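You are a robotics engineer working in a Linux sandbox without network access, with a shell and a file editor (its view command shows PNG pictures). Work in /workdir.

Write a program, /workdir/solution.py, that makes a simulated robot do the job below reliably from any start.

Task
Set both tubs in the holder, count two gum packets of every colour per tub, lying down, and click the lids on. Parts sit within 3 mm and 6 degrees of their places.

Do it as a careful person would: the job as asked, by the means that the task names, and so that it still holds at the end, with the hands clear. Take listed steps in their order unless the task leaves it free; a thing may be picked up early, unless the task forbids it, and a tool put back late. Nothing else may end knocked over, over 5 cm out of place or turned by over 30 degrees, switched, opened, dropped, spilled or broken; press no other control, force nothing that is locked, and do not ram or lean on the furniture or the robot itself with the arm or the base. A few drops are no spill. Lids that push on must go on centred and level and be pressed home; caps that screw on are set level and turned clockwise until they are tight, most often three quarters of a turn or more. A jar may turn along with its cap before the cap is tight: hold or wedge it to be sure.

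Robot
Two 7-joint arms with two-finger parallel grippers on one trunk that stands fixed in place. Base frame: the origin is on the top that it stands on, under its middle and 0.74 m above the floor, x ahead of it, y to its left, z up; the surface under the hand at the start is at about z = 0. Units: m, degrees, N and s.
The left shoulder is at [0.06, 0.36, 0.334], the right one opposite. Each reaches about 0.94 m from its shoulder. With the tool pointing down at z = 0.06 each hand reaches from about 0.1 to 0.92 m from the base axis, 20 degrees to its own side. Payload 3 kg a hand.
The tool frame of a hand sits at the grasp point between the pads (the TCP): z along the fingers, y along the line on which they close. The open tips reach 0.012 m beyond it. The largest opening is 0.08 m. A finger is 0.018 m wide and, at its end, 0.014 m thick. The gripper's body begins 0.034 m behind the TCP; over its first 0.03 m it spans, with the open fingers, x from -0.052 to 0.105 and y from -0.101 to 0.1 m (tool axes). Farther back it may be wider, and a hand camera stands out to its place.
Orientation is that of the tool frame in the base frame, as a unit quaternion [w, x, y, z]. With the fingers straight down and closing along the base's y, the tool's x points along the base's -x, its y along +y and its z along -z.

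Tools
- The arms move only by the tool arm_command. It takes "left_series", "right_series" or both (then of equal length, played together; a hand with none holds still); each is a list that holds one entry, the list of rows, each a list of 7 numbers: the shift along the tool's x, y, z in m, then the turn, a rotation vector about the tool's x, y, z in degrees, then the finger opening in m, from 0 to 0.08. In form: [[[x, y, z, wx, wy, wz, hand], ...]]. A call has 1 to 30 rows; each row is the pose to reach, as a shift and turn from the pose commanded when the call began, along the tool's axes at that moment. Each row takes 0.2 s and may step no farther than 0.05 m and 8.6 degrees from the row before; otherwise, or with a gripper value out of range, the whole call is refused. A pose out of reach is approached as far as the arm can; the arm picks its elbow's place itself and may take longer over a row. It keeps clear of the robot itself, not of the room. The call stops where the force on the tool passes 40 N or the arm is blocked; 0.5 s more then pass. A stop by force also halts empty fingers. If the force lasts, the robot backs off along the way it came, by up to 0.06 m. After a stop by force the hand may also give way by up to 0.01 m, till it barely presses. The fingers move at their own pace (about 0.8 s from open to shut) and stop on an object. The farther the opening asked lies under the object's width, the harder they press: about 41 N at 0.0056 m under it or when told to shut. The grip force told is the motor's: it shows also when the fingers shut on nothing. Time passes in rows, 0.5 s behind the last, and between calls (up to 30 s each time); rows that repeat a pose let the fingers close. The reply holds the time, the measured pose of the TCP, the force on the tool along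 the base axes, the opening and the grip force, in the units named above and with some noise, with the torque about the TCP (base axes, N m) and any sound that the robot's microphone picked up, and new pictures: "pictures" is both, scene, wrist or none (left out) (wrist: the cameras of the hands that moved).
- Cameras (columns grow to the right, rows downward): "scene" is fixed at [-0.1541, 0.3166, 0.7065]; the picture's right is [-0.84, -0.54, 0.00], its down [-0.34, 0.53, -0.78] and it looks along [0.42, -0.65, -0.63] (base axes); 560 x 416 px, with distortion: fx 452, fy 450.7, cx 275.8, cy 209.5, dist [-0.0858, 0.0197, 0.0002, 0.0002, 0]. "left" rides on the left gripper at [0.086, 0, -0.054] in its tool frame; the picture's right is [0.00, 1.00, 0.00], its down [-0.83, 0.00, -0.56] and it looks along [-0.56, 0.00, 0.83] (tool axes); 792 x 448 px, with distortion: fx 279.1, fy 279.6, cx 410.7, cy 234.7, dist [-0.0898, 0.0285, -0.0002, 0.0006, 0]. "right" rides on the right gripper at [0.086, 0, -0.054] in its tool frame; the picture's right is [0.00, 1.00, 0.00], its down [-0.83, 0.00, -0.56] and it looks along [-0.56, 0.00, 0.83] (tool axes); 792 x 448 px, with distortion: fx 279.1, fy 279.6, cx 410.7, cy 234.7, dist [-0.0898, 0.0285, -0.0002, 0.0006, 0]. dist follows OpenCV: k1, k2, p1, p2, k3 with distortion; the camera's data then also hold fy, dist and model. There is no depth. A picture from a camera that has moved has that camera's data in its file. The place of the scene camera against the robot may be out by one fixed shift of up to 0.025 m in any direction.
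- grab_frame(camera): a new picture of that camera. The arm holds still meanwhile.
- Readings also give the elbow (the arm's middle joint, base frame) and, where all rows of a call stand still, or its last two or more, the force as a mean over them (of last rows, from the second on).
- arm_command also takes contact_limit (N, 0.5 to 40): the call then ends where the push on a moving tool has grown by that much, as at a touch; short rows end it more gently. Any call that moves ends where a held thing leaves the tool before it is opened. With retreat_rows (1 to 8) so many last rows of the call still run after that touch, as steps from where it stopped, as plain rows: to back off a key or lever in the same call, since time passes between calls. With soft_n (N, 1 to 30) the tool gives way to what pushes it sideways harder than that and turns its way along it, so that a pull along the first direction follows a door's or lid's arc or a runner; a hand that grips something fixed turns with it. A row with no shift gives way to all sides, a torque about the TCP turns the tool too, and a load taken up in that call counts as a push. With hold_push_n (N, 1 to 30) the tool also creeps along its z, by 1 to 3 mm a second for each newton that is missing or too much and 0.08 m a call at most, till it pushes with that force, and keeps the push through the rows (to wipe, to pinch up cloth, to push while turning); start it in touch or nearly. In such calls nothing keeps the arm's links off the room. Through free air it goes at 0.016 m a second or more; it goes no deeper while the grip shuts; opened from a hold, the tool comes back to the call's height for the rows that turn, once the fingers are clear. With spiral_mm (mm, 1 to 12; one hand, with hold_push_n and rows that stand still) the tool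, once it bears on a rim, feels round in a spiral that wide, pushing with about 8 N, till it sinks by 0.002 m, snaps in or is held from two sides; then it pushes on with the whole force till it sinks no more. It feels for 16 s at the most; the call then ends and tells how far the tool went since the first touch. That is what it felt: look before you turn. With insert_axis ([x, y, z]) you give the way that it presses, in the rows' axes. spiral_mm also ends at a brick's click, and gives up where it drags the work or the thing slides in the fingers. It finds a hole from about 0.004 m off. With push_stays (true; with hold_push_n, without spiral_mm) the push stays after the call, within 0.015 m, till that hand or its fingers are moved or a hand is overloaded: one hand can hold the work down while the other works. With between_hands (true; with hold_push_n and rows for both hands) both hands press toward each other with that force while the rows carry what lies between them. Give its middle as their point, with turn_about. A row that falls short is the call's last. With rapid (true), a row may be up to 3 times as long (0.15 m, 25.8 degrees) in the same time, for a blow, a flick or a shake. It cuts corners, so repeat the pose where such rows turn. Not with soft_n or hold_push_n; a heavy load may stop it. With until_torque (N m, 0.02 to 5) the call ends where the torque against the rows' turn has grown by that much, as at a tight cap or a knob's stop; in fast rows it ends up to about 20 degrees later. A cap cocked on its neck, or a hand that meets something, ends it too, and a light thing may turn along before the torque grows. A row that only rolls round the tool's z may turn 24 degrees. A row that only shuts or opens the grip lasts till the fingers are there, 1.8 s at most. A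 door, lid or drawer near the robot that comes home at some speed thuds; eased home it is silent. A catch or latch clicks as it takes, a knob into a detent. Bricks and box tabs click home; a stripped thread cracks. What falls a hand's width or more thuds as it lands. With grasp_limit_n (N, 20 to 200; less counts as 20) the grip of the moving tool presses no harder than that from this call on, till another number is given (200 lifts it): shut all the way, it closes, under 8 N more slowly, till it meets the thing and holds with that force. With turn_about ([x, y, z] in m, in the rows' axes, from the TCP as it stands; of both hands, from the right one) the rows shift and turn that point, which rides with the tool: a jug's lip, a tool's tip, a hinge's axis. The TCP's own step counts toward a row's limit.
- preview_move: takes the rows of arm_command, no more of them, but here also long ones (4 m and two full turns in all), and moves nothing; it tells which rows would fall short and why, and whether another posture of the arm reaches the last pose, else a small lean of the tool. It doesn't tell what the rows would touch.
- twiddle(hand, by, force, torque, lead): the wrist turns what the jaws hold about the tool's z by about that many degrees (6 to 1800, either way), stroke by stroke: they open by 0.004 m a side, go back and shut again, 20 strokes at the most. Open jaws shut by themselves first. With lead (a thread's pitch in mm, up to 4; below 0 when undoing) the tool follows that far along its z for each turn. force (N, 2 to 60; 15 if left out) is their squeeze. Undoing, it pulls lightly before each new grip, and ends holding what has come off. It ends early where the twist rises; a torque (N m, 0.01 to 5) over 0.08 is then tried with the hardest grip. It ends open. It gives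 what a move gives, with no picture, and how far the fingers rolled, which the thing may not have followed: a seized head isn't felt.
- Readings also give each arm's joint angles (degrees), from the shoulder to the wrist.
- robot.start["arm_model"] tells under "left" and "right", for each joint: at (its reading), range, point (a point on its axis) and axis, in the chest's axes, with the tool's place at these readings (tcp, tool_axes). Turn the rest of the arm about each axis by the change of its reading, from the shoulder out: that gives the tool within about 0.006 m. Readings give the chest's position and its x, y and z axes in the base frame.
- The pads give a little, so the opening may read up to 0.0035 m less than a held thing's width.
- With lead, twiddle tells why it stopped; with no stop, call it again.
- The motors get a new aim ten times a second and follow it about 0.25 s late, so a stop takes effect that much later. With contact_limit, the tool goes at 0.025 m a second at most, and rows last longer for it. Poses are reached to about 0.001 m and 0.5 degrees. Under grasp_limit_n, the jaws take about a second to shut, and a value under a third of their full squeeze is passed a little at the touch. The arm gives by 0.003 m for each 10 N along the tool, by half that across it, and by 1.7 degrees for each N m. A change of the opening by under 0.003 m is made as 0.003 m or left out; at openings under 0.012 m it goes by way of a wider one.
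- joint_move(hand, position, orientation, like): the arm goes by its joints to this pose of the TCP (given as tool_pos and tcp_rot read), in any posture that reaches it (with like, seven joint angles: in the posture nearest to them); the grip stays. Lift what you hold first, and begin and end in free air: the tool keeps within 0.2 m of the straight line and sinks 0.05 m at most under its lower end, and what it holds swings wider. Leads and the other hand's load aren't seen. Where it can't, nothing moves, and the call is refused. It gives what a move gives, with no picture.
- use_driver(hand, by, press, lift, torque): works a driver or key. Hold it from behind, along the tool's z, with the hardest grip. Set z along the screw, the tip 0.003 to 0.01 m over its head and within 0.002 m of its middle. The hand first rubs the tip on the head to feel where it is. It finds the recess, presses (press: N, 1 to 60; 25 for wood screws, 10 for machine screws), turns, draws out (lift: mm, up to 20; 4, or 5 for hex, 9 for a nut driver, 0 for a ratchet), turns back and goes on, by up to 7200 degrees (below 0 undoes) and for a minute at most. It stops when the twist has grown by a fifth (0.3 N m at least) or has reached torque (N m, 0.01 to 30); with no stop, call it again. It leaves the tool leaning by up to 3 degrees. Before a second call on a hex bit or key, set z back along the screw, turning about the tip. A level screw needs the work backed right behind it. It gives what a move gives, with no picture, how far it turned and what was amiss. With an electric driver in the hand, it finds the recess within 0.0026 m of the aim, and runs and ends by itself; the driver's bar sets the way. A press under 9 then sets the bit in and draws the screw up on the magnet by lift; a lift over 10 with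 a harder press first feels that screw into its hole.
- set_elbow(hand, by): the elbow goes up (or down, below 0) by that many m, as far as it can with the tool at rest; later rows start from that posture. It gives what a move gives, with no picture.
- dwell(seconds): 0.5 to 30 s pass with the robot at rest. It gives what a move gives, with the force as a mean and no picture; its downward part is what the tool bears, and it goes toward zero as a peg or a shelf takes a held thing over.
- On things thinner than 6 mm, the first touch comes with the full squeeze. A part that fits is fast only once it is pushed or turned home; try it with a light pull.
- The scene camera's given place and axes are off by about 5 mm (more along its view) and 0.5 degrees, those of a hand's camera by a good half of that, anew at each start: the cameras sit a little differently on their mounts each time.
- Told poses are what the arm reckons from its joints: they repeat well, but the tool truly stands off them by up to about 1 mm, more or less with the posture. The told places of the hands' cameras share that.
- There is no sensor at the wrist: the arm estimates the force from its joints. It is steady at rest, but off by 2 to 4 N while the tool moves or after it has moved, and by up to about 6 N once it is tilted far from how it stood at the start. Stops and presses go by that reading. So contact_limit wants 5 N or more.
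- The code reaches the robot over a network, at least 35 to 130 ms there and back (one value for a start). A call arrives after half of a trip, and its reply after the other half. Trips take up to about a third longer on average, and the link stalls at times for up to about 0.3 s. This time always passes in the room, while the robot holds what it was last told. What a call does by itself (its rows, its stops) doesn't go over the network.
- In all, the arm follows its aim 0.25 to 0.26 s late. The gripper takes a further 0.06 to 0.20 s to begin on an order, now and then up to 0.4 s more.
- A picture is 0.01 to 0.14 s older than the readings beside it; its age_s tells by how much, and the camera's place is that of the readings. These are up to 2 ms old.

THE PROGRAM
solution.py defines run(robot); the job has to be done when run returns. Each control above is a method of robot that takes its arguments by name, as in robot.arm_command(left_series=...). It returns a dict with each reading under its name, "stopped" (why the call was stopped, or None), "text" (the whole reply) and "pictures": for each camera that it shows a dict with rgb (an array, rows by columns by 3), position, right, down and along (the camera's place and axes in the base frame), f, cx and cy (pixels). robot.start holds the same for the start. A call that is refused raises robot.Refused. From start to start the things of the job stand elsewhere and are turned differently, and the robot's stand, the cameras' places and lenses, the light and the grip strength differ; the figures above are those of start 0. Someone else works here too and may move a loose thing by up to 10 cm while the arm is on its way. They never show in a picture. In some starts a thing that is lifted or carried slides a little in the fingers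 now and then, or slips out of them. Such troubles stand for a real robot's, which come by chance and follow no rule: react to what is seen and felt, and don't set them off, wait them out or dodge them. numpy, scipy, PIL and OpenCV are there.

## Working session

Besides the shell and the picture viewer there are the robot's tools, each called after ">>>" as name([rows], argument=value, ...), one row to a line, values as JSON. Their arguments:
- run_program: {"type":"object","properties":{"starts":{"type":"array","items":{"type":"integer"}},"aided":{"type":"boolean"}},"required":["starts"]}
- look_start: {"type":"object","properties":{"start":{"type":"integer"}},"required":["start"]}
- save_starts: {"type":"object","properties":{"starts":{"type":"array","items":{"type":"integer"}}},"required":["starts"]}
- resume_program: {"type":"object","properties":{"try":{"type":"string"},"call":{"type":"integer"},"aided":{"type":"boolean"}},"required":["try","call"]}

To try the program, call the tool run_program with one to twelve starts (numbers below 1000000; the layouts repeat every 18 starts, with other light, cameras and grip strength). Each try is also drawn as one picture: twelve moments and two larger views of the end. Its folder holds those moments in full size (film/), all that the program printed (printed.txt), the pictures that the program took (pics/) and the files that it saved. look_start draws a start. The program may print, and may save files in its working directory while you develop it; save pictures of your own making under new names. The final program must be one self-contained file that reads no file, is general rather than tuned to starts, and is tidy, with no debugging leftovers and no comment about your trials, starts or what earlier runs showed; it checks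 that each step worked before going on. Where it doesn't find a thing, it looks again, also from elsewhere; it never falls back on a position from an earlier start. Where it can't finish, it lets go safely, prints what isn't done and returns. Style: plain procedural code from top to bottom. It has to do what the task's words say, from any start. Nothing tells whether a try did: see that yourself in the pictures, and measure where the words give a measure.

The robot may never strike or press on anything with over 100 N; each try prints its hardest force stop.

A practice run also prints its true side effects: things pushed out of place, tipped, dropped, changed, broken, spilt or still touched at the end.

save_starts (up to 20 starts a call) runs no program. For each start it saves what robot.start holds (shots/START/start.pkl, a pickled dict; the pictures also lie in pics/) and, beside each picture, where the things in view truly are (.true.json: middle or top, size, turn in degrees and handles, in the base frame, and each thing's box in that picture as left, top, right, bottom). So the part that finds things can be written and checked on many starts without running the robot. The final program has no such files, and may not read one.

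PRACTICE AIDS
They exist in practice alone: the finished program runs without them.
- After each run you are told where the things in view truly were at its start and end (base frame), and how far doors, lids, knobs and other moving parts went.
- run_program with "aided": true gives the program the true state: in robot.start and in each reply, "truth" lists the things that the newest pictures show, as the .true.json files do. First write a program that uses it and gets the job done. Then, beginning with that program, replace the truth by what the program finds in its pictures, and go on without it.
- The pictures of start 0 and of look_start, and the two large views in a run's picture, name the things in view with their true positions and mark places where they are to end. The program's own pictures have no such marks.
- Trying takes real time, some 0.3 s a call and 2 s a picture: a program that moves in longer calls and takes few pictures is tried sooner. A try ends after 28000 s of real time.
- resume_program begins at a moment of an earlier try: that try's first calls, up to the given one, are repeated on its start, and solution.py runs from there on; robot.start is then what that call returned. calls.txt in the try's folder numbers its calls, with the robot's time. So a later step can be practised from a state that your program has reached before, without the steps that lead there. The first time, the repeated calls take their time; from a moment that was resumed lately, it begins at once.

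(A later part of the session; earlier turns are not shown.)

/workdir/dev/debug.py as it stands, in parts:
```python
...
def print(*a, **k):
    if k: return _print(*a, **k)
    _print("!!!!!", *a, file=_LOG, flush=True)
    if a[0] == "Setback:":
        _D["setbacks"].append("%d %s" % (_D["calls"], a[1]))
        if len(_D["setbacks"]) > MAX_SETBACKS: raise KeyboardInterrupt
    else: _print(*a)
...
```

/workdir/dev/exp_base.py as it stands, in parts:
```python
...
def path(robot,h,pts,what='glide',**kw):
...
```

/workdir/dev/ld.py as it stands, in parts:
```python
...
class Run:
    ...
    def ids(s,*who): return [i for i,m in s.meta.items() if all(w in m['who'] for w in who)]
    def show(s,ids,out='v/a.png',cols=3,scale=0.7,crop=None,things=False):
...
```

>>> run_program(starts=[163,164,165,166,167,171,172,176], aided=true)

```text
start 163: the program ran to its end; ended at 1482 s after 769 calls; force stops 0; side effects: none; picture: runs/020_start163/film.png
truly, at the start (base frame, m): clear gum tub middle [0.426, 0.146, 0.033], turned -165.0 degrees; thick gum packet middle [0.256, -0.291, 0.019], turned 36.0 degrees; thick gum packet middle [0.283, -0.328, 0.019], turned 36.0 degrees; thick gum packet middle [0.226, 0.19, 0.019], turned 2.0 degrees; thick gum packet middle [0.3, 0.285, 0.019], turned 2.0 degrees; thick gum packet middle [0.302, 0.239, 0.019], turned 2.0 degrees; thick gum packet middle [0.304, 0.193, 0.019], turned 2.0 degrees; thick gum packet middle [0.221, 0.328, 0.019], turned 2.0 degrees; thick gum packet middle [0.222, 0.282, 0.019], turned 2.0 degrees; clear gum tub middle [0.495, -0.058, 0.033], turned -81.0 degrees; thick gum packet middle [0.338, -0.402, 0.019], turned 36.0 degrees; thick gum packet middle [0.401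, -0.356, 0.019], turned 36.0 degrees; thick gum packet middle [0.319, -0.245, 0.019], turned 36.0 degrees; thick gum packet middle [0.346, -0.282, 0.019], turned 36.0 degrees; thick gum packet middle [0.311, -0.365, 0.019], turned 36.0 degrees; thick gum packet middle [0.373, -0.319, 0.019], turned 36.0 degrees
truly, at the end (base frame, m): clear gum tub middle [0.32, -0.082, 0.041], turned 90.0 degrees; thick gum packet middle [0.318, 0.045, 0.023], turned -180.0 degrees; thick gum packet middle [0.319, -0.082, 0.023], turned 180.0 degrees; thick gum packet middle [0.32, -0.074, 0.023], turned 0.0 degrees; thick gum packet middle [0.316, -0.102, 0.037], turned -90.0 degrees; thick gum packet middle [0.319, -0.1, 0.023], turned 0.0 degrees; clear gum tub middle [0.321, 0.022, 0.041], turned 90.0 degrees; thick gum packet middle [0.319, 0.053, 0.023], turned 0.0 degrees; red tub lid middle [0.32, -0.082, 0.076], turned 90.0 degrees; red tub lid middle [0.321, 0.022, 0.076], turned -90.0 degrees
Both tubs are filled and closed.
calls 769 pics 177 real 1427s cpu 169s setbacks 4 ['163 the green is not in the left hand', '280 the purple is not in the right hand', '451 the orange is not in the left hand', '631 the purple is not in the left hand']

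start 164: the program ran to its end; ended at 1472 s after 783 calls; force stops 0; side effects: none; picture: runs/020_start164/film.png
truly, at the start (base frame, m): clear gum tub middle [0.524, 0.272, 0.033], turned 173.0 degrees; thick gum packet middle [0.33, -0.245, 0.019], turned -36.0 degrees; thick gum packet middle [0.303, -0.282, 0.019], turned -36.0 degrees; thick gum packet middle [0.239, 0.216, 0.019], turned -11.0 degrees; thick gum packet middle [0.334, 0.29, 0.019], turned -11.0 degrees; thick gum packet middle [0.325, 0.245, 0.019], turned -11.0 degrees; thick gum packet middle [0.316, 0.2, 0.019], turned -11.0 degrees; thick gum packet middle [0.266, 0.351, 0.019], turned -11.0 degrees; thick gum packet middle [0.257, 0.306, 0.019], turned -11.0 degrees; clear gum tub middle [0.428, -0.064, 0.033], turned 151.0 degrees; thick gum packet middle [0.25, -0.357, 0.019], turned -36.0 degrees; thick gum packet middle [0.313, -0.402, 0.019], turned -36.0 degrees; thick gum packet middle [0.394, -0.29, 0.019], turned -36.0 degrees; thick gum packet middle [0.367, -0.327, 0.019], turned -36.0 degrees; thick gum packet middle [0.277, -0.319, 0.019], turned -36.0 degrees; thick gum packet middle [0.34, -0.365, 0.019], turned -36.0 degrees
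truly, at the end (base frame, m): clear gum tub middle [0.32, 0.021, 0.041], turned 90.0 degrees; thick gum packet middle [0.321, 0.052, 0.023], turned -180.0 degrees; thick gum packet middle [0.32, -0.082, 0.045], turned 0.0 degrees; clear gum tub middle [0.321, -0.081, 0.041], turned 90.0 degrees; thick gum packet middle [0.319, 0.044, 0.023], turned -180.0 degrees; thick gum packet middle [0.322, -0.082, 0.053], turned -180.0 degrees; thick gum packet middle [0.322, -0.087, 0.023], turned 180.0 degrees; thick gum packet middle [0.321, -0.071, 0.037], turned -84.0 degrees; red tub lid middle [0.32, 0.021, 0.076], turned 91.0 degrees; red tub lid middle [0.321, -0.081, 0.076], turned -90.0 degrees; lollipop middle [0.291, 0.618, 0.053], turned 21.0 degrees
Both tubs are filled and closed.
calls 783 pics 162 real 1342s cpu 125s setbacks 6 ['151 the tub does not go into its pocket', '238 the green is not in the left hand', '356 the purple is not in the right hand', '467 the orange is not in the left hand']

start 165: the program ran to its end; ended at 1548 s after 800 calls; force stops 0; side effects: none; picture: runs/020_start165/film.png
truly, at the start (base frame, m): clear gum tub middle [0.062, 0.151, 0.033], turned -113.0 degrees; thick gum packet middle [0.396, -0.075, 0.019], turned 2.0 degrees; thick gum packet middle [0.398, -0.121, 0.019], turned 2.0 degrees; thick gum packet middle [0.308, 0.259, 0.019], turned -2.0 degrees; thick gum packet middle [0.388, 0.349, 0.019], turned -2.0 degrees; thick gum packet middle [0.387, 0.303, 0.019], turned -2.0 degrees; thick gum packet middle [0.386, 0.257, 0.019], turned -2.0 degrees; thick gum packet middle [0.312, 0.397, 0.019], turned -2.0 degrees; thick gum packet middle [0.31, 0.351, 0.019], turned -2.0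 degrees; thick gum packet middle [0.401, -0.213, 0.019], turned 2.0 degrees; thick gum packet middle [0.479, -0.21, 0.019], turned 2.0 degrees; thick gum packet middle [0.474, -0.072, 0.019], turned 2.0 degrees; thick gum packet middle [0.476, -0.118, 0.019], turned 2.0 degrees; thick gum packet middle [0.399, -0.167, 0.019], turned 2.0 degrees; thick gum packet middle [0.477, -0.164, 0.019], turned 2.0 degrees; thick gum packet middle [0.309, 0.305, 0.019], turned -2.0 degrees
truly, at the end (base frame, m): clear gum tub middle [0.319, 0.121, 0.041], turned -90.0 degrees; thick gum packet middle [0.318, 0.153, 0.023], turned 0.0 degrees; thick gum packet middle [0.32, 0.106, 0.023], turned 1.0 degrees; thick gum packet middle [0.319, 0.098, 0.023], turned 0.0 degrees; thick gum packet middle [0.319, 0.09, 0.023], turned -179.0 degrees; clear gum tub middle [0.321, 0.017, 0.041], turned 90.0 degrees; thick gum packet middle [0.322, -0.007, 0.016], turned -2.0 degrees; thick gum packet middle [0.539, 0.007, 0.025], turned 175.0 degrees; thick gum packet middle [0.323, 0.025, 0.031], turned 180.0 degrees; thick gum packet middle [0.322, 0.033, 0.031], turned 0.0 degrees; thick gum packet middle [0.322, 0.041, 0.031], turned 0.0 degrees; red tub lid middle [0.321, 0.017, 0.076], turned -90.0 degrees; red tub lid middle [0.319, 0.121, 0.076], turned -90.0 degrees; lollipop middle [0.29, 0.772, 0.053], turned -16.0 degrees; lollipop middle [0.291, 0.718, 0.053], turned 21.0 degrees; lollipop middle [0.291, 0.664, 0.053], turned 21.0 degrees
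Both tubs are filled and closed.
calls 800 pics 172 real 1453s cpu 166s setbacks 4 ['114 the tub is not in the right hand', '205 the green is not in the right hand', '415 the orange is not in the right hand', '583 the white is not in the left hand']

start 166: the program ran to its end; ended at 264 s after 125 calls; force stops 5, the hardest at 50 N; side effects: none; picture: runs/020_start166/film.png
truly, at the start (base frame, m): clear gum tub middle [0.588, 0.257, 0.033], turned 28.0 degrees; thick gum packet middle [0.184, 0.182, 0.019], turned -29.0 degrees; thick gum packet middle [0.297, 0.225, 0.019], turned -29.0 degrees; thick gum packet middle [0.274, 0.185, 0.019], turned -29.0 degrees; thick gum packet middle [0.252, 0.145, 0.019], turned -29.0 degrees; thick gum packet middle [0.25, 0.303, 0.019], turned -29.0 degrees; thick gum packet middle [0.228, 0.263, 0.019], turned -29.0 degrees; clear gum tub middle [0.416, 0.022, 0.033], turned -107.0 degrees; thick gum packet middle [0.206, 0.223, 0.019], turned -29.0 degrees; thick gum packet middle [0.319, 0.266, 0.019], turned -29.0 degrees; red tub lid middle [0.582, 0.383, 0.008], turned -40.0 degrees; red tub lid middle [0.554, -0.414, 0.008], turned 98.0 degrees; gum tub leaflet middle [0.603, -0.044, 0.133], turned -84.0 degrees; red price ball middle [0.42, 0.49, 0.034], turned -90.0 degrees; lollipop middle [0.291, 0.456, 0.053], turned 58.0 degrees; lollipop middle [0.289, 0.512, 0.053], turned 58.0 degrees
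truly, at the end (base frame, m): clear gum tub middle [0.319, -0.082, 0.041], turned 90.0 degrees; thick gum packet middle [0.184, 0.182, 0.019], turned -29.0 degrees; thick gum packet middle [0.297, 0.225, 0.019], turned -29.0 degrees; thick gum packet middle [0.274, 0.185, 0.019], turned -29.0 degrees; thick gum packet middle [0.252, 0.145, 0.019], turned -29.0 degrees; thick gum packet middle [0.25, 0.303, 0.019], turned -29.0 degrees; thick gum packet middle [0.228, 0.263, 0.019], turned -29.0 degrees; clear gum tub middle [0.416, 0.022, 0.033], turned -107.0 degrees; thick gum packet middle [0.206, 0.223, 0.019], turned -29.0 degrees; thick gum packet middle [0.319, 0.266, 0.019], turned -29.0 degrees; red tub lid middle [0.582, 0.383, 0.008], turned -40.0 degrees; red tub lid middle [0.554, -0.414, 0.008], turned 98.0 degrees; lollipop middle [0.288, 0.946, 0.053], turned -53.0 degrees; lollipop middle [0.289, 1.0, 0.053], turned -16.0 degrees; lollipop middle [0.289, 0.672, 0.053], turned -16.0 degrees; black tree stand middle [0.325, 0.81, 0.077], turned -90.0 degrees
Not done: a tub is not in the holder; nothing is packed
calls 125 pics 35 real 230s cpu 22s setbacks 8 ['85 a tub has been moved', '106 the left arm was held up', '109 the left hand was held up', '110 no tub can be reached']

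start 167: the program ran to its end; ended at 1539 s after 826 calls; force stops 0; side effects: none; picture: runs/020_start167/film.png
truly, at the start (base frame, m): clear gum tub middle [0.362, 0.022, 0.033], turned -7.0 degrees; thick gum packet middle [0.208, -0.215, 0.019], turned -10.0 degrees; thick gum packet middle [0.2, -0.261, 0.019], turned -10.0 degrees; thick gum packet middle [0.254, 0.156, 0.019], turned 1.0 degrees; thick gum packet middle [0.331, 0.249, 0.019], turned 1.0 degrees; thick gum packet middle [0.331, 0.203, 0.019], turned 1.0 degrees; thick gum packet middle [0.332, 0.157, 0.019], turned 1.0 degrees; thick gum packet middle [0.252, 0.294, 0.019], turned 1.0 degrees; thick gum packet middle [0.253, 0.248, 0.019], turned 1.0 degrees; clear gum tub middle [0.473, -0.271, 0.033], turned -84.0 degrees; thick gum packet middle [0.184, -0.351, 0.019], turned -10.0 degrees; thick gum packet middle [0.261, -0.365, 0.019], turned -10.0 degrees; thick gum packet middle [0.285, -0.229, 0.019], turned -10.0 degrees; thick gum packet middle [0.277, -0.274, 0.019], turned -10.0 degrees; thick gum packet middle [0.192, -0.306, 0.019], turned -10.0 degrees; thick gum packet middle [0.269, -0.319, 0.019], turned -10.0 degrees
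truly, at the end (base frame, m): clear gum tub middle [0.271, 0.023, 0.041], turned -90.0 degrees; thick gum packet middle [0.279, -0.098, 0.025], turned -90.0 degrees; thick gum packet middle [0.27, 0.048, 0.016], turned 0.0 degrees; thick gum packet middle [0.271, 0.021, 0.046], turned 180.0 degrees; thick gum packet middle [0.272, 0.011, 0.032], turned 180.0 degrees; thick gum packet middle [0.268, -0.083, 0.033], turned 0.0 degrees; thick gum packet middle [0.27, 0.01, 0.024], turned -180.0 degrees; thick gum packet middle [0.269, -0.074, 0.023], turned -180.0 degrees; clear gum tub middle [0.271, -0.082, 0.041], turned -90.0 degrees; thick gum packet middle [0.272, 0.034, 0.023], turned 0.0 degrees; thick gum packet middle [0.271, -0.05, 0.023], turned 0.0 degrees; thick gum packet middle [0.271, -0.057, 0.037], turned 0.0 degrees; thick gum packet middle [0.274, 0.026, 0.023], turned 0.0 degrees; thick gum packet middle [0.271, 0.017, 0.039], turned -90.0 degrees; thick gum packet middle [0.269, -0.099, 0.035], turned 0.0 degrees; thick gum packet middle [0.269, -0.003, 0.016], turned 0.0 degrees
Both tubs are filled and closed.
calls 826 pics 186 real 1484s cpu 157s setbacks 6 ['123 the green is not in the left hand', '308 the orange is not in the left hand', '463 the orange is not in the right hand', '486 a orange has been moved']

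start 171: the program ran to its end; ended at 2359 s after 1032 calls; force stops 0; side effects: none; picture: runs/020_start171/film.png
truly, at the start (base frame, m): clear gum tub middle [0.466, -0.131, 0.033], turned 139.0 degrees; thick gum packet middle [0.291, -0.319, 0.019], turned 0.0 degrees; thick gum packet middle [0.291, -0.365, 0.019], turned 0.0 degrees; thick gum packet middle [0.224, 0.108, 0.019], turned -9.0 degrees; thick gum packet middle [0.315, 0.187, 0.019], turned -9.0 degrees; thick gum packet middle [0.308, 0.141, 0.019], turned -9.0 degrees; thick gum packet middle [0.301, 0.096, 0.019], turned -9.0 degrees; thick gum packet middle [0.245, 0.244, 0.019], turned -9.0 degrees; thick gum packet middle [0.238, 0.198, 0.019], turned -9.0 degrees; clear gum tub middle [0.188, -0.539, 0.033], turned 164.0 degrees; thick gum packet middle [0.291, -0.457, 0.019], turned 0.0 degrees; thick gum packet middle [0.369, -0.457, 0.019], turned 0.0 degrees; thick gum packet middle [0.369, -0.319, 0.019], turned 0.0 degrees; thick gum packet middle [0.369, -0.365, 0.019], turned 0.0 degrees; thick gum packet middle [0.291, -0.411, 0.019], turned 0.0 degrees; thick gum packet middle [0.369, -0.411, 0.019], turned 0.0 degrees
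truly, at the end (base frame, m): clear gum tub middle [0.32, -0.078, 0.041], turned -89.0 degrees; thick gum packet middle [0.32, -0.151, 0.023], turned 0.0 degrees; thick gum packet middle [0.328, -0.09, 0.023], turned -69.0 degrees; thick gum packet middle [0.309, -0.101, 0.046], turned 66.0 degrees; thick gum packet middle [0.322, -0.214, 0.023], turned -179.0 degrees; clear gum tub middle [0.32, -0.183, 0.041], turned -90.0 degrees; thick gum packet middle [0.32, -0.16, 0.023], turned 0.0 degrees; thick gum packet middle [0.32, -0.103, 0.016], turned -179.0 degrees; thick gum packet middle [0.319, -0.198, 0.023], turned 1.0 degrees; thick gum packet middle [0.32, -0.206, 0.023], turned 1.0 degrees; thick gum packet middle [0.32, -0.052, 0.024], turned 1.0 degrees; thick gum packet middle [0.32, -0.183, 0.035], turned 1.0 degrees; red tub lid middle [0.32, -0.077, 0.077], turned -90.0 degrees; red tub lid middle [0.198, -0.054, 0.008], turned 1.0 degrees
Not done: a lid is not on; a lid is not on
calls 1032 pics 203 real 2612s cpu 158s setbacks 17 ['121 the green is not in the left hand', '338 the orange is not in the right hand', '517 the white is not in the left hand', '668 the left hand was held up']

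start 172: the program ran to its end; ended at 1346 s after 729 calls; force stops 0; side effects: none; picture: runs/020_start172/film.png
truly, at the start (base frame, m): clear gum tub middle [0.482, 0.265, 0.033], turned 39.0 degrees; thick gum packet middle [0.208, -0.293, 0.019], turned -7.0 degrees; thick gum packet middle [0.202, -0.338, 0.019], turned -7.0 degrees; thick gum packet middle [0.28, 0.017, 0.019], turned 25.0 degrees; thick gum packet middle [0.312, 0.133, 0.019], turned 25.0 degrees; thick gum packet middle [0.332, 0.091, 0.019], turned 25.0 degrees; thick gum packet middle [0.351, 0.049, 0.019], turned 25.0 degrees; thick gum packet middle [0.222, 0.142, 0.019], turned 25.0 degrees; thick gum packet middle [0.242, 0.1, 0.019], turned 25.0 degrees; clear gum tub middle [0.432, -0.248, 0.033], turned 5.0 degrees; thick gum packet middle [0.192, -0.43, 0.019], turned -7.0 degrees; thick gum packet middle [0.269, -0.439, 0.019], turned -7.0 degrees; thick gum packet middle [0.285, -0.302, 0.019], turned -7.0 degrees; thick gum packet middle [0.28, -0.347, 0.019], turned -7.0 degrees; thick gum packet middle [0.197, -0.384, 0.019], turned -7.0 degrees; thick gum packet middle [0.275, -0.393, 0.019], turned -7.0 degrees
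truly, at the end (base frame, m): clear gum tub middle [0.321, -0.182, 0.041], turned -90.0 degrees; thick gum packet middle [0.319, -0.15, 0.023], turned 0.0 degrees; thick gum packet middle [0.32, -0.158, 0.023], turned 0.0 degrees; thick gum packet middle [0.32, -0.177, 0.023], turned -180.0 degrees; thick gum packet middle [0.32, -0.187, 0.023], turned -180.0 degrees; thick gum packet middle [0.321, -0.197, 0.023], turned -180.0 degrees; thick gum packet middle [0.319, -0.214, 0.023], turned 0.0 degrees; clear gum tub middle [0.321, -0.079, 0.041], turned 90.0 degrees; thick gum packet middle [0.323, -0.086, 0.037], turned 0.0 degrees; thick gum packet middle [0.32, -0.167, 0.023], turned 0.0 degrees; thick gum packet middle [0.319, -0.206, 0.023], turned -180.0 degrees; red tub lid middle [0.321, -0.182, 0.076], turned -90.0 degrees; red tub lid middle [0.321, -0.079, 0.076], turned 90.0 degrees; lollipop middle [0.289, 0.846, 0.053], turned -53.0 degrees; lollipop middle [0.29, 0.9, 0.053], turned -16.0 degrees; wooden lollipop rack middle [0.29, 0.955, 0.016], turned -90.0 degrees
Both tubs are filled and closed.
calls 729 pics 161 real 1271s cpu 131s setbacks 5 ['118 the green is not in the left hand', '242 the purple is not in the left hand', '348 the orange is not in the left hand', '556 the purple is not in the left hand']

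start 176: the program ran to its end; ended at 1340 s after 657 calls; force stops 0; side effects: none; picture: runs/020_start176/film.png
truly, at the start (base frame, m): clear gum tub middle [0.42, 0.092, 0.033], turned 30.0 degrees; thick gum packet middle [0.25, -0.317, 0.019], turned 0.0 degrees; thick gum packet middle [0.25, -0.363, 0.019], turned 0.0 degrees; thick gum packet middle [0.241, 0.109, 0.019], turned 0.0 degrees; thick gum packet middle [0.319, 0.201, 0.019], turned 0.0 degrees; thick gum packet middle [0.319, 0.155, 0.019], turned 0.0 degrees; thick gum packet middle [0.319, 0.109, 0.019], turned 0.0 degrees; thick gum packet middle [0.241, 0.247, 0.019], turned 0.0 degrees; thick gum packet middle [0.241, 0.201, 0.019], turned 0.0 degrees; clear gum tub middle [0.37, -0.106, 0.033], turned -156.0 degrees; thick gum packet middle [0.251, -0.455, 0.019], turned 0.0 degrees; thick gum packet middle [0.329, -0.455, 0.019], turned 0.0 degrees; thick gum packet middle [0.328, -0.317, 0.019], turned 0.0 degrees; thick gum packet middle [0.328, -0.363, 0.019], turned 0.0 degrees; thick gum packet middle [0.251, -0.409, 0.019], turned 0.0 degrees; thick gum packet middle [0.329, -0.409, 0.019], turned 0.0 degrees
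truly, at the end (base frame, m): clear gum tub middle [0.271, -0.027, 0.041], turned 90.0 degrees; thick gum packet middle [0.272, -0.1, 0.023], turned 0.0 degrees; thick gum packet middle [0.273, -0.157, 0.016], turned 0.0 degrees; thick gum packet middle [0.269, -0.042, 0.023], turned 0.0 degrees; thick gum packet middle [0.27, -0.012, 0.023], turned 0.0 degrees; thick gum packet middle [0.271, -0.132, 0.023], turned -180.0 degrees; thick gum packet middle [0.269, -0.05, 0.023], turned 0.0 degrees; thick gum packet middle [0.27, -0.058, 0.023], turned 0.0 degrees; thick gum packet middle [0.272, -0.142, 0.023], turned 0.0 degrees; clear gum tub middle [0.271, -0.132, 0.041], turned -90.0 degrees; thick gum packet middle [0.271, -0.004, 0.023], turned 0.0 degrees; thick gum packet middle [0.272, 0.005, 0.023], turned 0.0 degrees; thick gum packet middle [0.27, -0.108, 0.023], turned 180.0 degrees; thick gum packet middle [0.27, -0.124, 0.023], turned 180.0 degrees; thick gum packet middle [0.269, -0.021, 0.023], turned 180.0 degrees; thick gum packet middle [0.271, -0.132, 0.044], turned -180.0 degrees
Not done: a white packet is missing from a tub; a lid is not on
calls 657 pics 157 real 1264s cpu 161s setbacks 11 ['120 the green is not in the left hand', '302 the orange is not in the left hand', '496 the white is not in the right hand', '517 a white is not where it was']
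```

```bash
cd /workdir; dev/lg 020_start166 60 125 215 | grep -v "^   [a-z]* (" | head -90
```

```text
60 t138 hop<travel joint r [0.2676, 0.2253, 0.2001] F [-1.4, 1.0, 0.2] op 0.08 [54, 22, 17, 110, -9, 49, -104] like-off 3  {'head pan, tilt': '[-16.6, 61.1]'}
61 t139 snap<views_from r [0.268, 0.225, 0.2001] F [-1.3, 1.2, 0.5] op 0.08 [54, 22, 17, 110, -8, 49, -104]   {'head pan, tilt': '[-16.6, 61.1]'}
     refit rack True [0.61, 0.61, 0.42, 0.29, 0.6] (0.2532 0.2260 0.0000 y61.1) moved 5.3  0.2s
62 t141 hop<travel joint r [0.2567, 0.234, 0.2671] F [0.4, 2.0, -0.4] op 0.08 [59, 17, 14, 106, -5, 58, -150] like-off 1  {'head pan, tilt': '[-16.6, 61.1]'}
63 t142 hop<travel joint r [0.2476, 0.2452, 0.2004] F [-0.9, 0.9, -0.7] op 0.08 [45, 26, 31, 107, -17, 52, -187] like-off 1  {'head pan, tilt': '[-16.6, 61.1]'}
64 t143 snap<views_from r [0.2475, 0.2451, 0.2006] F [-0.9, 0.9, -0.7] op 0.08 [45, 26, 31, 107, -17, 52, -186]   {'head pan, tilt': '[-16.6, 61.1]'}
     refit rack True [0.81] (0.2520 0.2277 0.0000 y60.9) moved 2.2  0.0s
65 t150 hop<travel joint r [0.419, -0.0007, 0.1938] F [0.4, 0.9, 0.2] op 0.08 [45, 5, 0, 135, 0, 40, 81] like-off 0  {'head pan, tilt': '[-16.6, 61.1]'}
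66 t153 hop<travel joint r [0.2286, 0.2245, 0.2002] F [-1.1, -0.5, 0.1] op 0.08 [53, 21, 22, 113, -11, 48, 81] like-off 0  {'head pan, tilt': '[-16.6, 61.1]'}
67 t154 snap<views_from r [0.228, 0.225, 0.2001] F [-1.3, 0.0, 0.1] op 0.08 [53, 21, 22, 113, -11, 48, 81]   {'head pan, tilt': '[-16.6, 61.1]'}
     refit rack True [0.77] (0.2502 0.2248 0.0000 y60.9) moved 3.4  0.0s
===== seat_tub
== easing ('tub', '(0.5879 0.2569 0.0000 y28.2)', ('right', (0.026, 270, 0, 0, -0.0375, 0), 0), (2.4), '(0.5500 0.2500 0.0000 y135.0)') 1s
== come_down ('tub', '(0.5879 0.2569 0.0000 y28.2)', ('right', (0.026, 270, 0, 0, -0.0375, 0), 0), (2.4), '(0.5500 0.2500 0.0000 y135.0)')
68 t157 hop<travel joint r [0.3314, 0.2526, 0.2682] F [-1.0, 1.4, -0.6] op 0.08 [55, 26, 12, 93, -2, 63, 102] like-off 0  {'head pan, tilt': '[-16.6, 61.1]'}
69 t159 hop<travel joint r [0.5555, 0.2393, 0.1397] F [-0.1, 1.5, 0.1] op 0.08 [57, 57, -11, 60, 10, 64, 108] like-off 0  {'head pan, tilt': '[-16.6, 61.1]'}
70 t160 snap<come_down r [0.555, 0.2393, 0.1401] F [-0.1, 1.2, 1.1] op 0.0264 [57, 57, -11, 60, 10, 64, 108]   {'head pan, tilt': '[-16.6, 61.1]'}
     refit tub True [0.75] (0.5881 0.2582 0.0000 y27.2) moved 1.3 err[0.1 1.2 0.0 mm -0.8 deg tilt 0] 0.0s
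71 t161 come_down<take r [0.5553, 0.2405, 0.0916] F [0.1, 1.0, 0.3] op 0.0264 [57, 61, -11, 59, 11, 61, 109]   {'head pan, tilt': '[-16.6, 61.1]'}
72 t162 snap<come_down r [0.555, 0.2403, 0.0913] F [0.3, 1.1, 0.0] op 0.0264 [57, 61, -11, 59, 11, 61, 109]   {'head pan, tilt': '[-16.6, 61.1]'}
     refit tub True [0.64] (0.5881 0.2587 0.0000 y27.6) moved 0.6 err[0.1 1.7 0.0 mm -0.4 deg tilt 0] 0.0s
73 t164 take<shift r [0.5547, 0.2417, 0.0562] F [0.1, 1.2, -0.3] op 0.0264 [56, 65, -10, 57, 11, 59, 109]   {'head pan, tilt': '[-16.6, 61.1]'}
74 t166 shut<take r [0.5547, 0.2417, 0.0562] F [0.1, 1.2, -0.3] op 0.0028 [56, 65, -10, 57, 11, 59, 109]   {'head pan, tilt': '[-16.6, 61.1]'}
75 t167 take<shift r [0.5546, 0.2417, 0.0686] F [-0.8, 0.7, -0.9] op 0.0028 [56, 64, -10, 58, 11, 60, 109]   {'head pan, tilt': '[-16.6, 61.1]'}
76 t168 rise<take r [0.5543, 0.242, 0.1395] F [-0.5, 1.7, -0.3] op 0.0028 [57, 57, -11, 59, 10, 65, 109]   {'head pan, tilt': '[-16.6, 61.1]'}
===== set_down right
77 t172 hop<travel joint r [0.5353, 0.26, 0.2934] F [-0.8, 1.9, -1.2] op 0.0028 [49, 57, 10, 36, -8, 88, -27] like-off 2  {'head pan, tilt': '[-16.6, 61.1]'}
78 t176 hop<travel joint r [0.5236, 0.2763, 0.1398] F [-0.1, 2.2, -0.6] op 0.0028 [48, 60, 11, 54, -11, 67, -167] like-off 2  {'head pan, tilt': '[-16.6, 61.1]'}
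79 t177 set_down<shift r [0.5411, 0.2672, 0.0874] F [-0.8, 1.9, 0.0] op 0.0028 [47, 66, 11, 51, -11, 64, -166]   {'head pan, tilt': '[-16.6, 61.1]'}
80 t180 lower<set_down r [0.5413, 0.2675, 0.0562] F [-1.0, 0.9, 3.2] op 0.0028 [47, 70, 11, 48, -11, 63, -166]   {'head pan, tilt': '[-16.6, 61.1]'}
81 t182 let_go<set_down r [0.5413, 0.2675, 0.0562] F [-0.7, 1.4, -1.4] op 0.0256 [47, 70, 11, 48, -11, 63, -166]   {'head pan, tilt': '[-16.6, 61.1]'}
82 t183 rise<set_down r [0.541, 0.2663, 0.1396] F [1.2, -1.4, -0.7] op 0.0256 [46, 61, 12, 52, -11, 68, -165]   {'head pan, tilt': '[-16.6, 61.1]'}
== come_down ('tub', '(0.5500 0.2500 0.0000 y135.0)', ('right', (0.08, 180, 0, 0, 0, 0.0), 0), (0.3), 'None')
83 t188 hop<travel joint r [0.2977, 0.052, 0.502] F [0.5, 1.8, -0.4] op 0.0256 [58, -15, 2, 110, 0, 85, -33] like-off 2  {'head pan, tilt': '[-16.6, 61.1]'}
84 t191 hop<travel joint r [0.5503, 0.2496, 0.14] F [-0.8, 0.3, 0.1] op 0.0256 [48, 58, 6, 57, -5, 65, 98] like-off 2  {'head pan, tilt': '[-16.6, 61.1]'}
85 t193 snap<come_down r [0.55, 0.2495, 0.1396] F [-0.8, 0.3, 0.0] op 0.0798 [48, 58, 6, 57, -5, 65, 98]   {'head pan, tilt': '[-16.6, 61.1]'}
     refit tub True [0.42, 0.8, 0.26, 0.19, 0.11, 0.28, 0.25, 0.19, 0.17, 0.81, 0.28] (0.5666 0.2375 0.0000 y132.1) moved 20.8 err[1.6 -0.5 0.0 mm 0.1 deg tilt 0] 0.3s
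!!!!! Setback: a tub has been moved
86 t194 rise<keep_trying r [0.5502, 0.25, 0.1501] F [-1.0, 0.2, -1.5] op 0.0798 [48, 57, 6, 57, -5, 66, 98]   {'head pan, tilt': '[-16.6, 61.1]'}
===== seat_tub
== come_down ('tub', '(0.5666 0.2375 0.0000 y132.1)', ('right', (0.08, 180, 0, 0, 0.01, 0.0), 0), (1.2), 'None')
87 t195 hop<travel joint r [0.5598, 0.2449, 0.1402] F [-0.5, 1.2, -1.1] op 0.0798 [50, 58, 2, 56, -2, 66, 99] like-off 0  {'head pan, tilt': '[-16.6, 61.1]'}
88 t196 snap<come_down r [0.5597, 0.2449, 0.1401] F [-0.8, 1.3, -1.2] op 0.0798 [50, 58, 2, 56, -2, 66, 99]   {'head pan, tilt': '[-16.6, 61.1]'}
     refit tub True [0.78] (0.5665 0.2376 0.0000 y132.2) moved 0.2 err[1.5 -0.4 0.0 mm 0.2 deg tilt 0] 0.0s
89 t197 come_down<take r [0.56, 0.2449, 0.0868] F [-0.1, 0.6, 1.6] op 0.0798 [50, 63, 1, 55, -1, 62, 99]   {'head pan, tilt': '[-16.6, 61.1]'}
90 t198 snap<come_down r [0.5598, 0.2446, 0.0863] F [-0.1, 0.6, 1.1] op 0.0798 [50, 63, 1, 55, -1, 62, 99]   {'head pan, tilt': '[-16.6, 61.1]'}
     refit tub True [0.78] (0.5666 0.2380 0.0000 y132.3) moved 0.4 err[1.6 -0.0 0.0 mm 0.3 deg tilt 0] 0.0s
91 t201 take<fetch r [0.5601, 0.2453, 0.0519] F [1.1, 0.5, -0.2] op 0.0798 [50, 68, 1, 52, -2, 60, 99]   {'head pan, tilt': '[-16.6, 61.1]'}
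92 t202 shut<take r [0.5602, 0.2455, 0.052] F [1.4, 0.7, 2.4] op 0.0576 [50, 68, 1, 52, -2, 60, 99]   {'head pan, tilt': '[-16.6, 61.1]'}
93 t203 take<fetch r [0.56, 0.2452, 0.0632] F [1.1, 0.1, -0.9] op 0.0576 [50, 66, 1, 53, -1, 61, 99]   {'head pan, tilt': '[-16.6, 61.1]'}
94 t204 rise<take r [0.5601, 0.2456, 0.1399] F [-0.7, 1.7, 0.8] op 0.0576 [50, 59, 1, 55, -1, 66, 99]   {'head pan, tilt': '[-16.6, 61.1]'}
95 t209 hop<travel joint r [0.3138, 0.0798, 0.1932] F [0.2, 1.2, -0.6] op 0.0576 [56, 5, 4, 135, -1, 40, -49] like-off 4  {'head pan, tilt': '[-16.6, 61.1]'}
96 t210 hop<travel joint r [0.3231, -0.0927, 0.1499] F [0.8, 0.8, 0.2] op 0.0576 [37, -8, 9, 161, 3, 28, -50] like-off 0  {'head pan, tilt': '[-16.6, 61.1]'}
97 t211 snap<seat_tub r [0.3231, -0.093, 0.1497] F [1.1, 0.6, 0.4] op 0.0576 [37, -8, 9, 161, 3, 28, -50]   {'head pan, tilt': '[-16.6, 61.1]'}
     hold err[-0.5 1.0 -0.3 mm -0.0 deg tilt 0]
98 t213 seat_tub<keep_trying r [0.3198, -0.0907, 0.0811] F [-0.6, 0.8, 0.3] op 0.0576 [36, 6, 9, 160, -4, 14, -41]   {'head pan, tilt': '[-16.6, 61.1]'}
99 t215 lower<seat_tub r [0.3196, -0.0908, 0.0599] F [-1.4, 0.9, 2.8] op 0.0576 [38, 10, 7, 160, -7, 10, -38]  STOP r9 touch ilt': '[-16.6, 61.1]'}
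100 t217 let_go<seat_tub r [0.3196, -0.0908, 0.0598] F [-1.2, 1.2, 1.6] op 0.0796 [38, 10, 7, 160, -7, 10, -38]   {'head pan, tilt': '[-16.6, 61.1]'}
101 t218 rise<seat_tub r [0.3191, -0.0901, 0.1596] F [-0.6, 1.6, -0.4] op 0.0796 [36, -10, 11, 161, 4, 30, -46]   {'head pan, tilt': '[-16.6, 61.1]'}
102 t219 snap<seat_tub r [0.3192, -0.0905, 0.1598] F [-0.8, 1.5, -0.1] op 0.0796 [36, -11, 11, 161, 4, 30, -46]   {'head pan, tilt': '[-16.6, 61.1]'}
===== seat_tub
== easing ('tub', '(0.5946 0.6288 0.0000 y3.4)', ('left', (0.026, 90, -15, 0, -0.0375, 0), 0), (4.1), '(0.5500 0.5500 0.0000 y0.0)') 1s
== come_down ('tub', '(0.5946 0.6288 0.0000 y3.4)', ('left', (0.026, 90, -15, 0, -0.0375, 0), 0), (4.1), '(0.5500 0.5500 0.0000 y0.0)')
103 t223 hop<travel joint r [0.4631, -0.5625, 0.1908] F [0.7, 1.4, -0.1] op 0.0796 [-52, -3, 25, 145, 3, 38, -28] like-off 5  {'head pan, tilt': '[-16.6, 61.1]'}
104 t227 hop<travel joint r [-0.0223, -0.8782, 0.2407] F [-0.2, -0.5, 0.0] op 0.0796 [-149, 4, 49, 130, 4, 47, -10] like-off 1  {'head pan, tilt': '[-16.6, 61.1]'}
105 t232 hop<travel joint l [0.5578, 0.6267, 0.21] F [-0.9, -0.4, -0.1] op 0.08 [-8, 10, -17, 127, -18, 39, 81] like-off 1  {'head pan, tilt': '[-16.6, 61.1]'}
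106 t233 hop<travel joint l [0.5586, 0.626, 0.1627] F [0.7, -0.8, -0.3] op 0.08 [-6, 16, -21, 128, -16, 33, 81] like-off 4 STOP stopped (left hand): the force on the tool passed its limit at 40 N (the readings are f
!!!!! Setback: the left arm was held up
===== seat_tub
== easing ('tub', '(0.5946 0.6288 0.0000 y3.4)', ('left', (0.026, 90, -28, 0, -0.0375, 0), 0), (4.6), '(0.5500 0.5500 0.0000 y0.0)') 1s
== come_down ('tub', '(0.5946 0.6288 0.0000 y3.4)', ('left', (0.026, 90, -28, 0, -0.0375, 0), 0), (4.6), '(0.5500 0.5500 0.0000 y0.0)')
107 t235 hop<travel joint l [0.5559, 0.6278, 0.1421] F [-3.4, 0.7, 5.0] op 0.08 [22, 25, -46, 131, -21, 23, 92] like-off 2  {'head pan, tilt': '[-16.6, 61.1]', 'stops so far': '1, the hardest at 40 N'}
108 t237 snap<come_down l [0.5569, 0.6268, 0.1424] F [-4.4, -0.6, 7.8] op 0.026 [22, 25, -47, 131, -21, 23, 92]   {'head pan, tilt': '[-16.6, 61.1]', 'stops so far': '1, the hardest at 40 N'}
     refit tub True [0.47, 0.29, 0.11, 0.28, 0.24, 0.08, 0.09, 0.08, 0.17, 0.15, 0.06, 0.23, 0.2, 0.29] (0.6001 0.6236 0.0000 y5.8) moved 7.6 err[184.1 601.6 0.0 mm -67.2 deg tilt 0] 0.4s
109 t238 come_down<take l [0.5618, 0.6246, 0.1375] F [-3.2, -2.7, 5.0] op 0.026 [22, 26, -47, 133, -21, 16, 95]  STOP r2 the force on the tool passed its limit at 50 N (the readings are from after the  {'head pan, t
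!!!!! Setback: the left hand was held up
110 t239 rise<keep_trying l [0.5609, 0.6259, 0.1487] F [1.3, -0.9, -1.5] op 0.026 [23, 24, -48, 132, -22, 20, 94]   {'head pan, tilt': '[-16.6, 61.1]', 'stops so far': '2, the hardest at 50 N'}
===== seat_tub
== easing None 0s
!!!!! Setback: no tub can be reached
===== seat_tub
== easing ('tub', '(0.6001 0.6236 0.0000 y5.8)', ('left', (0.026, 90, -15, 0, -0.0375, 0), 0), (3.1), '(0.5500 0.5500 0.0000 y0.0)') 1s
== come_down ('tub', '(0.6001 0.6236 0.0000 y5.8)', ('left', (0.026, 90, -15, 0, -0.0375, 0), 0), (3.1), '(0.5500 0.5500 0.0000 y0.0)')
111 t241 hop<travel joint l [0.5634, 0.6191, 0.1425] F [-4.7, -1.0, 3.5] op 0.026 [-3, 19, -22, 128, -14, 29, 84] like-off 2  {'head pan, tilt': '[-16.6, 61.1]', 'stops so far': '2, the hardest at 50 N'}
112 t242 snap<come_down l [0.5634, 0.6191, 0.1426] F [-4.9, -0.8, 4.0] op 0.026 [-3, 19, -22, 128, -14, 29, 84]   {'head pan, tilt': '[-16.6, 61.1]', 'stops so far': '2, the hardest at 50 N'}
     refit tub True [0.4, 0.11, 0.09, 0.14, 0.16, 0.18, 0.08, 0.21, 0.21, 0.08, 0.07, 0.18, 0.21] (0.6002 0.6254 0.0000 y5.1) moved 1.8 err[184.2 603.4 0.0 mm -67.9 deg tilt 0] 0.4s
113 t244 come_down<take l [0.5661, 0.6201, 0.1377] F [-3.3, -1.1, 4.4] op 0.026 [-4, 19, -22, 130, -13, 23, 82]  STOP r2 the force on the tool passed its limit at 40 N (the readings are from after the  {'head pan, t
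!!!!! Setback: the left hand was held up
114 t244 rise<keep_trying l [0.5658, 0.6199, 0.1482] F [0.7, -0.3, -1.1] op 0.026 [-4, 18, -22, 129, -13, 26, 83]   {'head pan, tilt': '[-16.6, 61.1]', 'stops so far': '3, the hardest at 50 N'}
===== seat_tub
```

View /workdir/runs/020_start166/film.png

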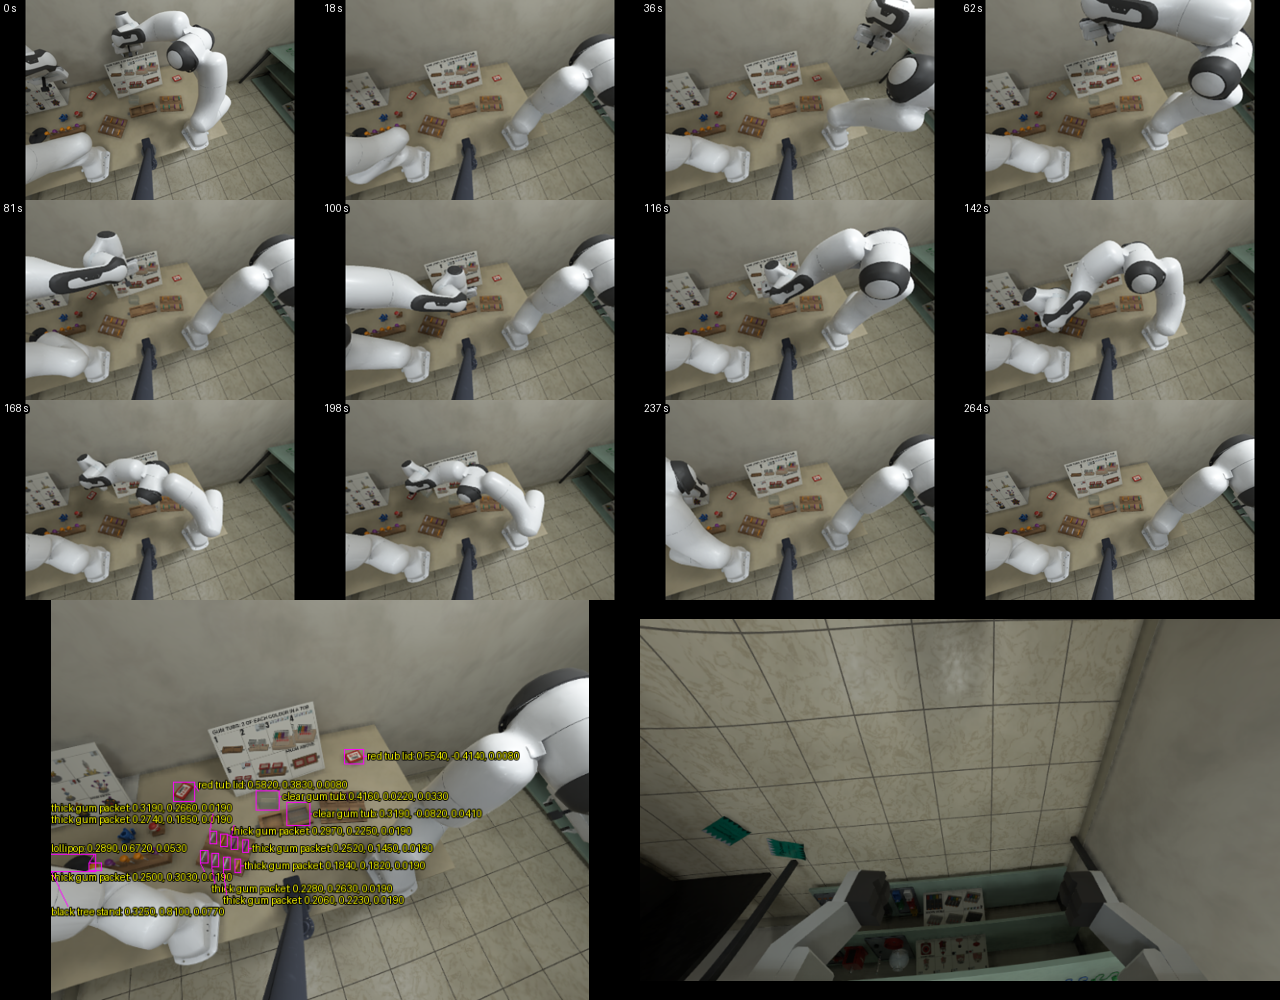

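```bash
cd /workdir; dev/lg 020_start166 0 68 170 | sed "s/{'head pan.*//" | grep -v "^[0-9]* t[0-9]* \(hop\|snap\)" | head -60; python3 -c "
import sys; sys.path.insert(0,'dev')
from ld import *
R=Run('020_start166'); ids=R.ids('survey')[:6]+R.ids('confirm')[:3]; print(ids); R.show(ids,scale=0.6)
"
```

```text
1 t3 do_job<run r [0.4803, -0.0375, 0.4193] F [-0.5, 1.1, -0.4] op 0.08 [28, -6, 10, 112, 1, 73, 37]   
2 t4 do_job<run l [0.48, 0.4527, 0.4199] F [1.6, -0.9, -0.2] op 0.08 [-12, -23, 0, 130, 0, 73, -12]   
     refit tub True [0.73] (0.5879 0.2569 0.0000 y28.2) moved 10.8 err[-0.1 -0.1 0.0 mm 0.2 deg tilt 0] 0.0s
     refit tub False [0.29, 0.3, 0.35, 0.1, 0.12, 0.15, 0.22, 0.26, 0.07, 0.05, 0.07, 0.12, 0.02, 0.36] (0.5652 0.6340 0.0000 y170.4) moved 0.0 err[-22.8 377.0 0.0 mm -37
     refit tub True [0.22, 0.5, 0.18, 0.26, 0.22, 0.09, 0.1, 0.31, 0.44, 0.2, 0.46, 0.43, 0.38, 0.5, 0.45, 0.52] (0.5946 0.6288 0.0000 y3.4) moved 29.8 err[6.6 371.8 0.0 
     refit holder True [0.9] (0.3198 -0.0398 0.0000 y94.1) moved 3.4  0.0s
== tune left [-0.4005  0.4841  5.0893  0.0085 -0.0121 -4.1647] -> [-4.5555 -1.4917  7.0371 -0.3508  2.1255 -2.4286] (0.3196 -0.0306 0.0000 y93.0) 0.9s
== tune right [-2.2037  2.0787  3.466  -0.0001 -0.0055 -0.2666] -> [-0.0157  0.0481  2.908  -0.5151 -0.3383 -0.0723] (0.3201 -0.0289 0.0000 y89.8) 0.7s
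     refit rack True [0.81] (0.3167 -0.2718 0.0000 y76.8) moved 3.4  0.0s
     refit rack True [0.61, 0.61, 0.42, 0.29, 0.6] (0.2532 0.2260 0.0000 y61.1) moved 5.3  0.2s
     refit rack True [0.81] (0.2520 0.2277 0.0000 y60.9) moved 2.2  0.0s
     refit rack True [0.77] (0.2502 0.2248 0.0000 y60.9) moved 3.4  0.0s
   card (0.5649 -0.0457 0.0000 y6.0) 0.52
   rack (0.3167 -0.2718 0.0000 y76.8) 0.76
   rack (0.2502 0.2248 0.0000 y60.9) 0.45
   holder (0.3196 -0.0306 0.0000 y93.0) 0.58
   lid (0.5506 -0.4127 0.0000 y97.8) 0.73
   lid (0.5835 0.3893 0.0000 y144.4) 0.49
   tub (0.5879 0.2569 0.0000 y28.2) 0.57
   tub (0.5946 0.6288 0.0000 y3.4) 0.37
   green (0.3388 -0.3479 0.0085 y166.8) 0
   green (0.2629 -0.3300 0.0085 y166.8) 0
   purple (0.3494 -0.3031 0.0085 y166.8) 0
   purple (0.2734 -0.2852 0.0085 y166.8) 0
   orange (0.3599 -0.2583 0.0085 y166.8) 0
   green (0.2840 -0.2404 0.0085 y166.8) 0
   orange (0.3704 -0.2135 0.0085 y166.8) 0
   green (0.2945 -0.1957 0.0085 y166.8) 0
   purple (0.2507 0.1456 0.0085 y150.9) 0
   orange (0.1825 0.1835 0.0085 y150.9) 0
   purple (0.2730 0.1858 0.0085 y150.9) 0
   white (0.2049 0.2237 0.0085 y150.9) 0
   orange (0.2954 0.2260 0.0085 y150.9) 0
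   white (0.2273 0.2639 0.0085 y150.9) 0
   white (0.3178 0.2662 0.0085 y150.9) 0
   white (0.2496 0.3041 0.0085 y150.9) 0
===== seat_tub
== easing ('tub', '(0.5879 0.2569 0.0000 y28.2)', ('right', (0.026, 270, 0, 0, -0.0375, 0), 0), (2.4), '(0.5500 0.2500 0.0000 y135.0)') 1s
== come_down ('tub', '(0.5879 0.2569 0.0000 y28.2)', ('right', (0.026, 270, 0, 0, -0.0375, 0), 0), (2.4), '(0.5500 0.2500 0.0000 y135.0)')
[8, 10, 12, 17, 19, 21, 24, 29, 31]
```

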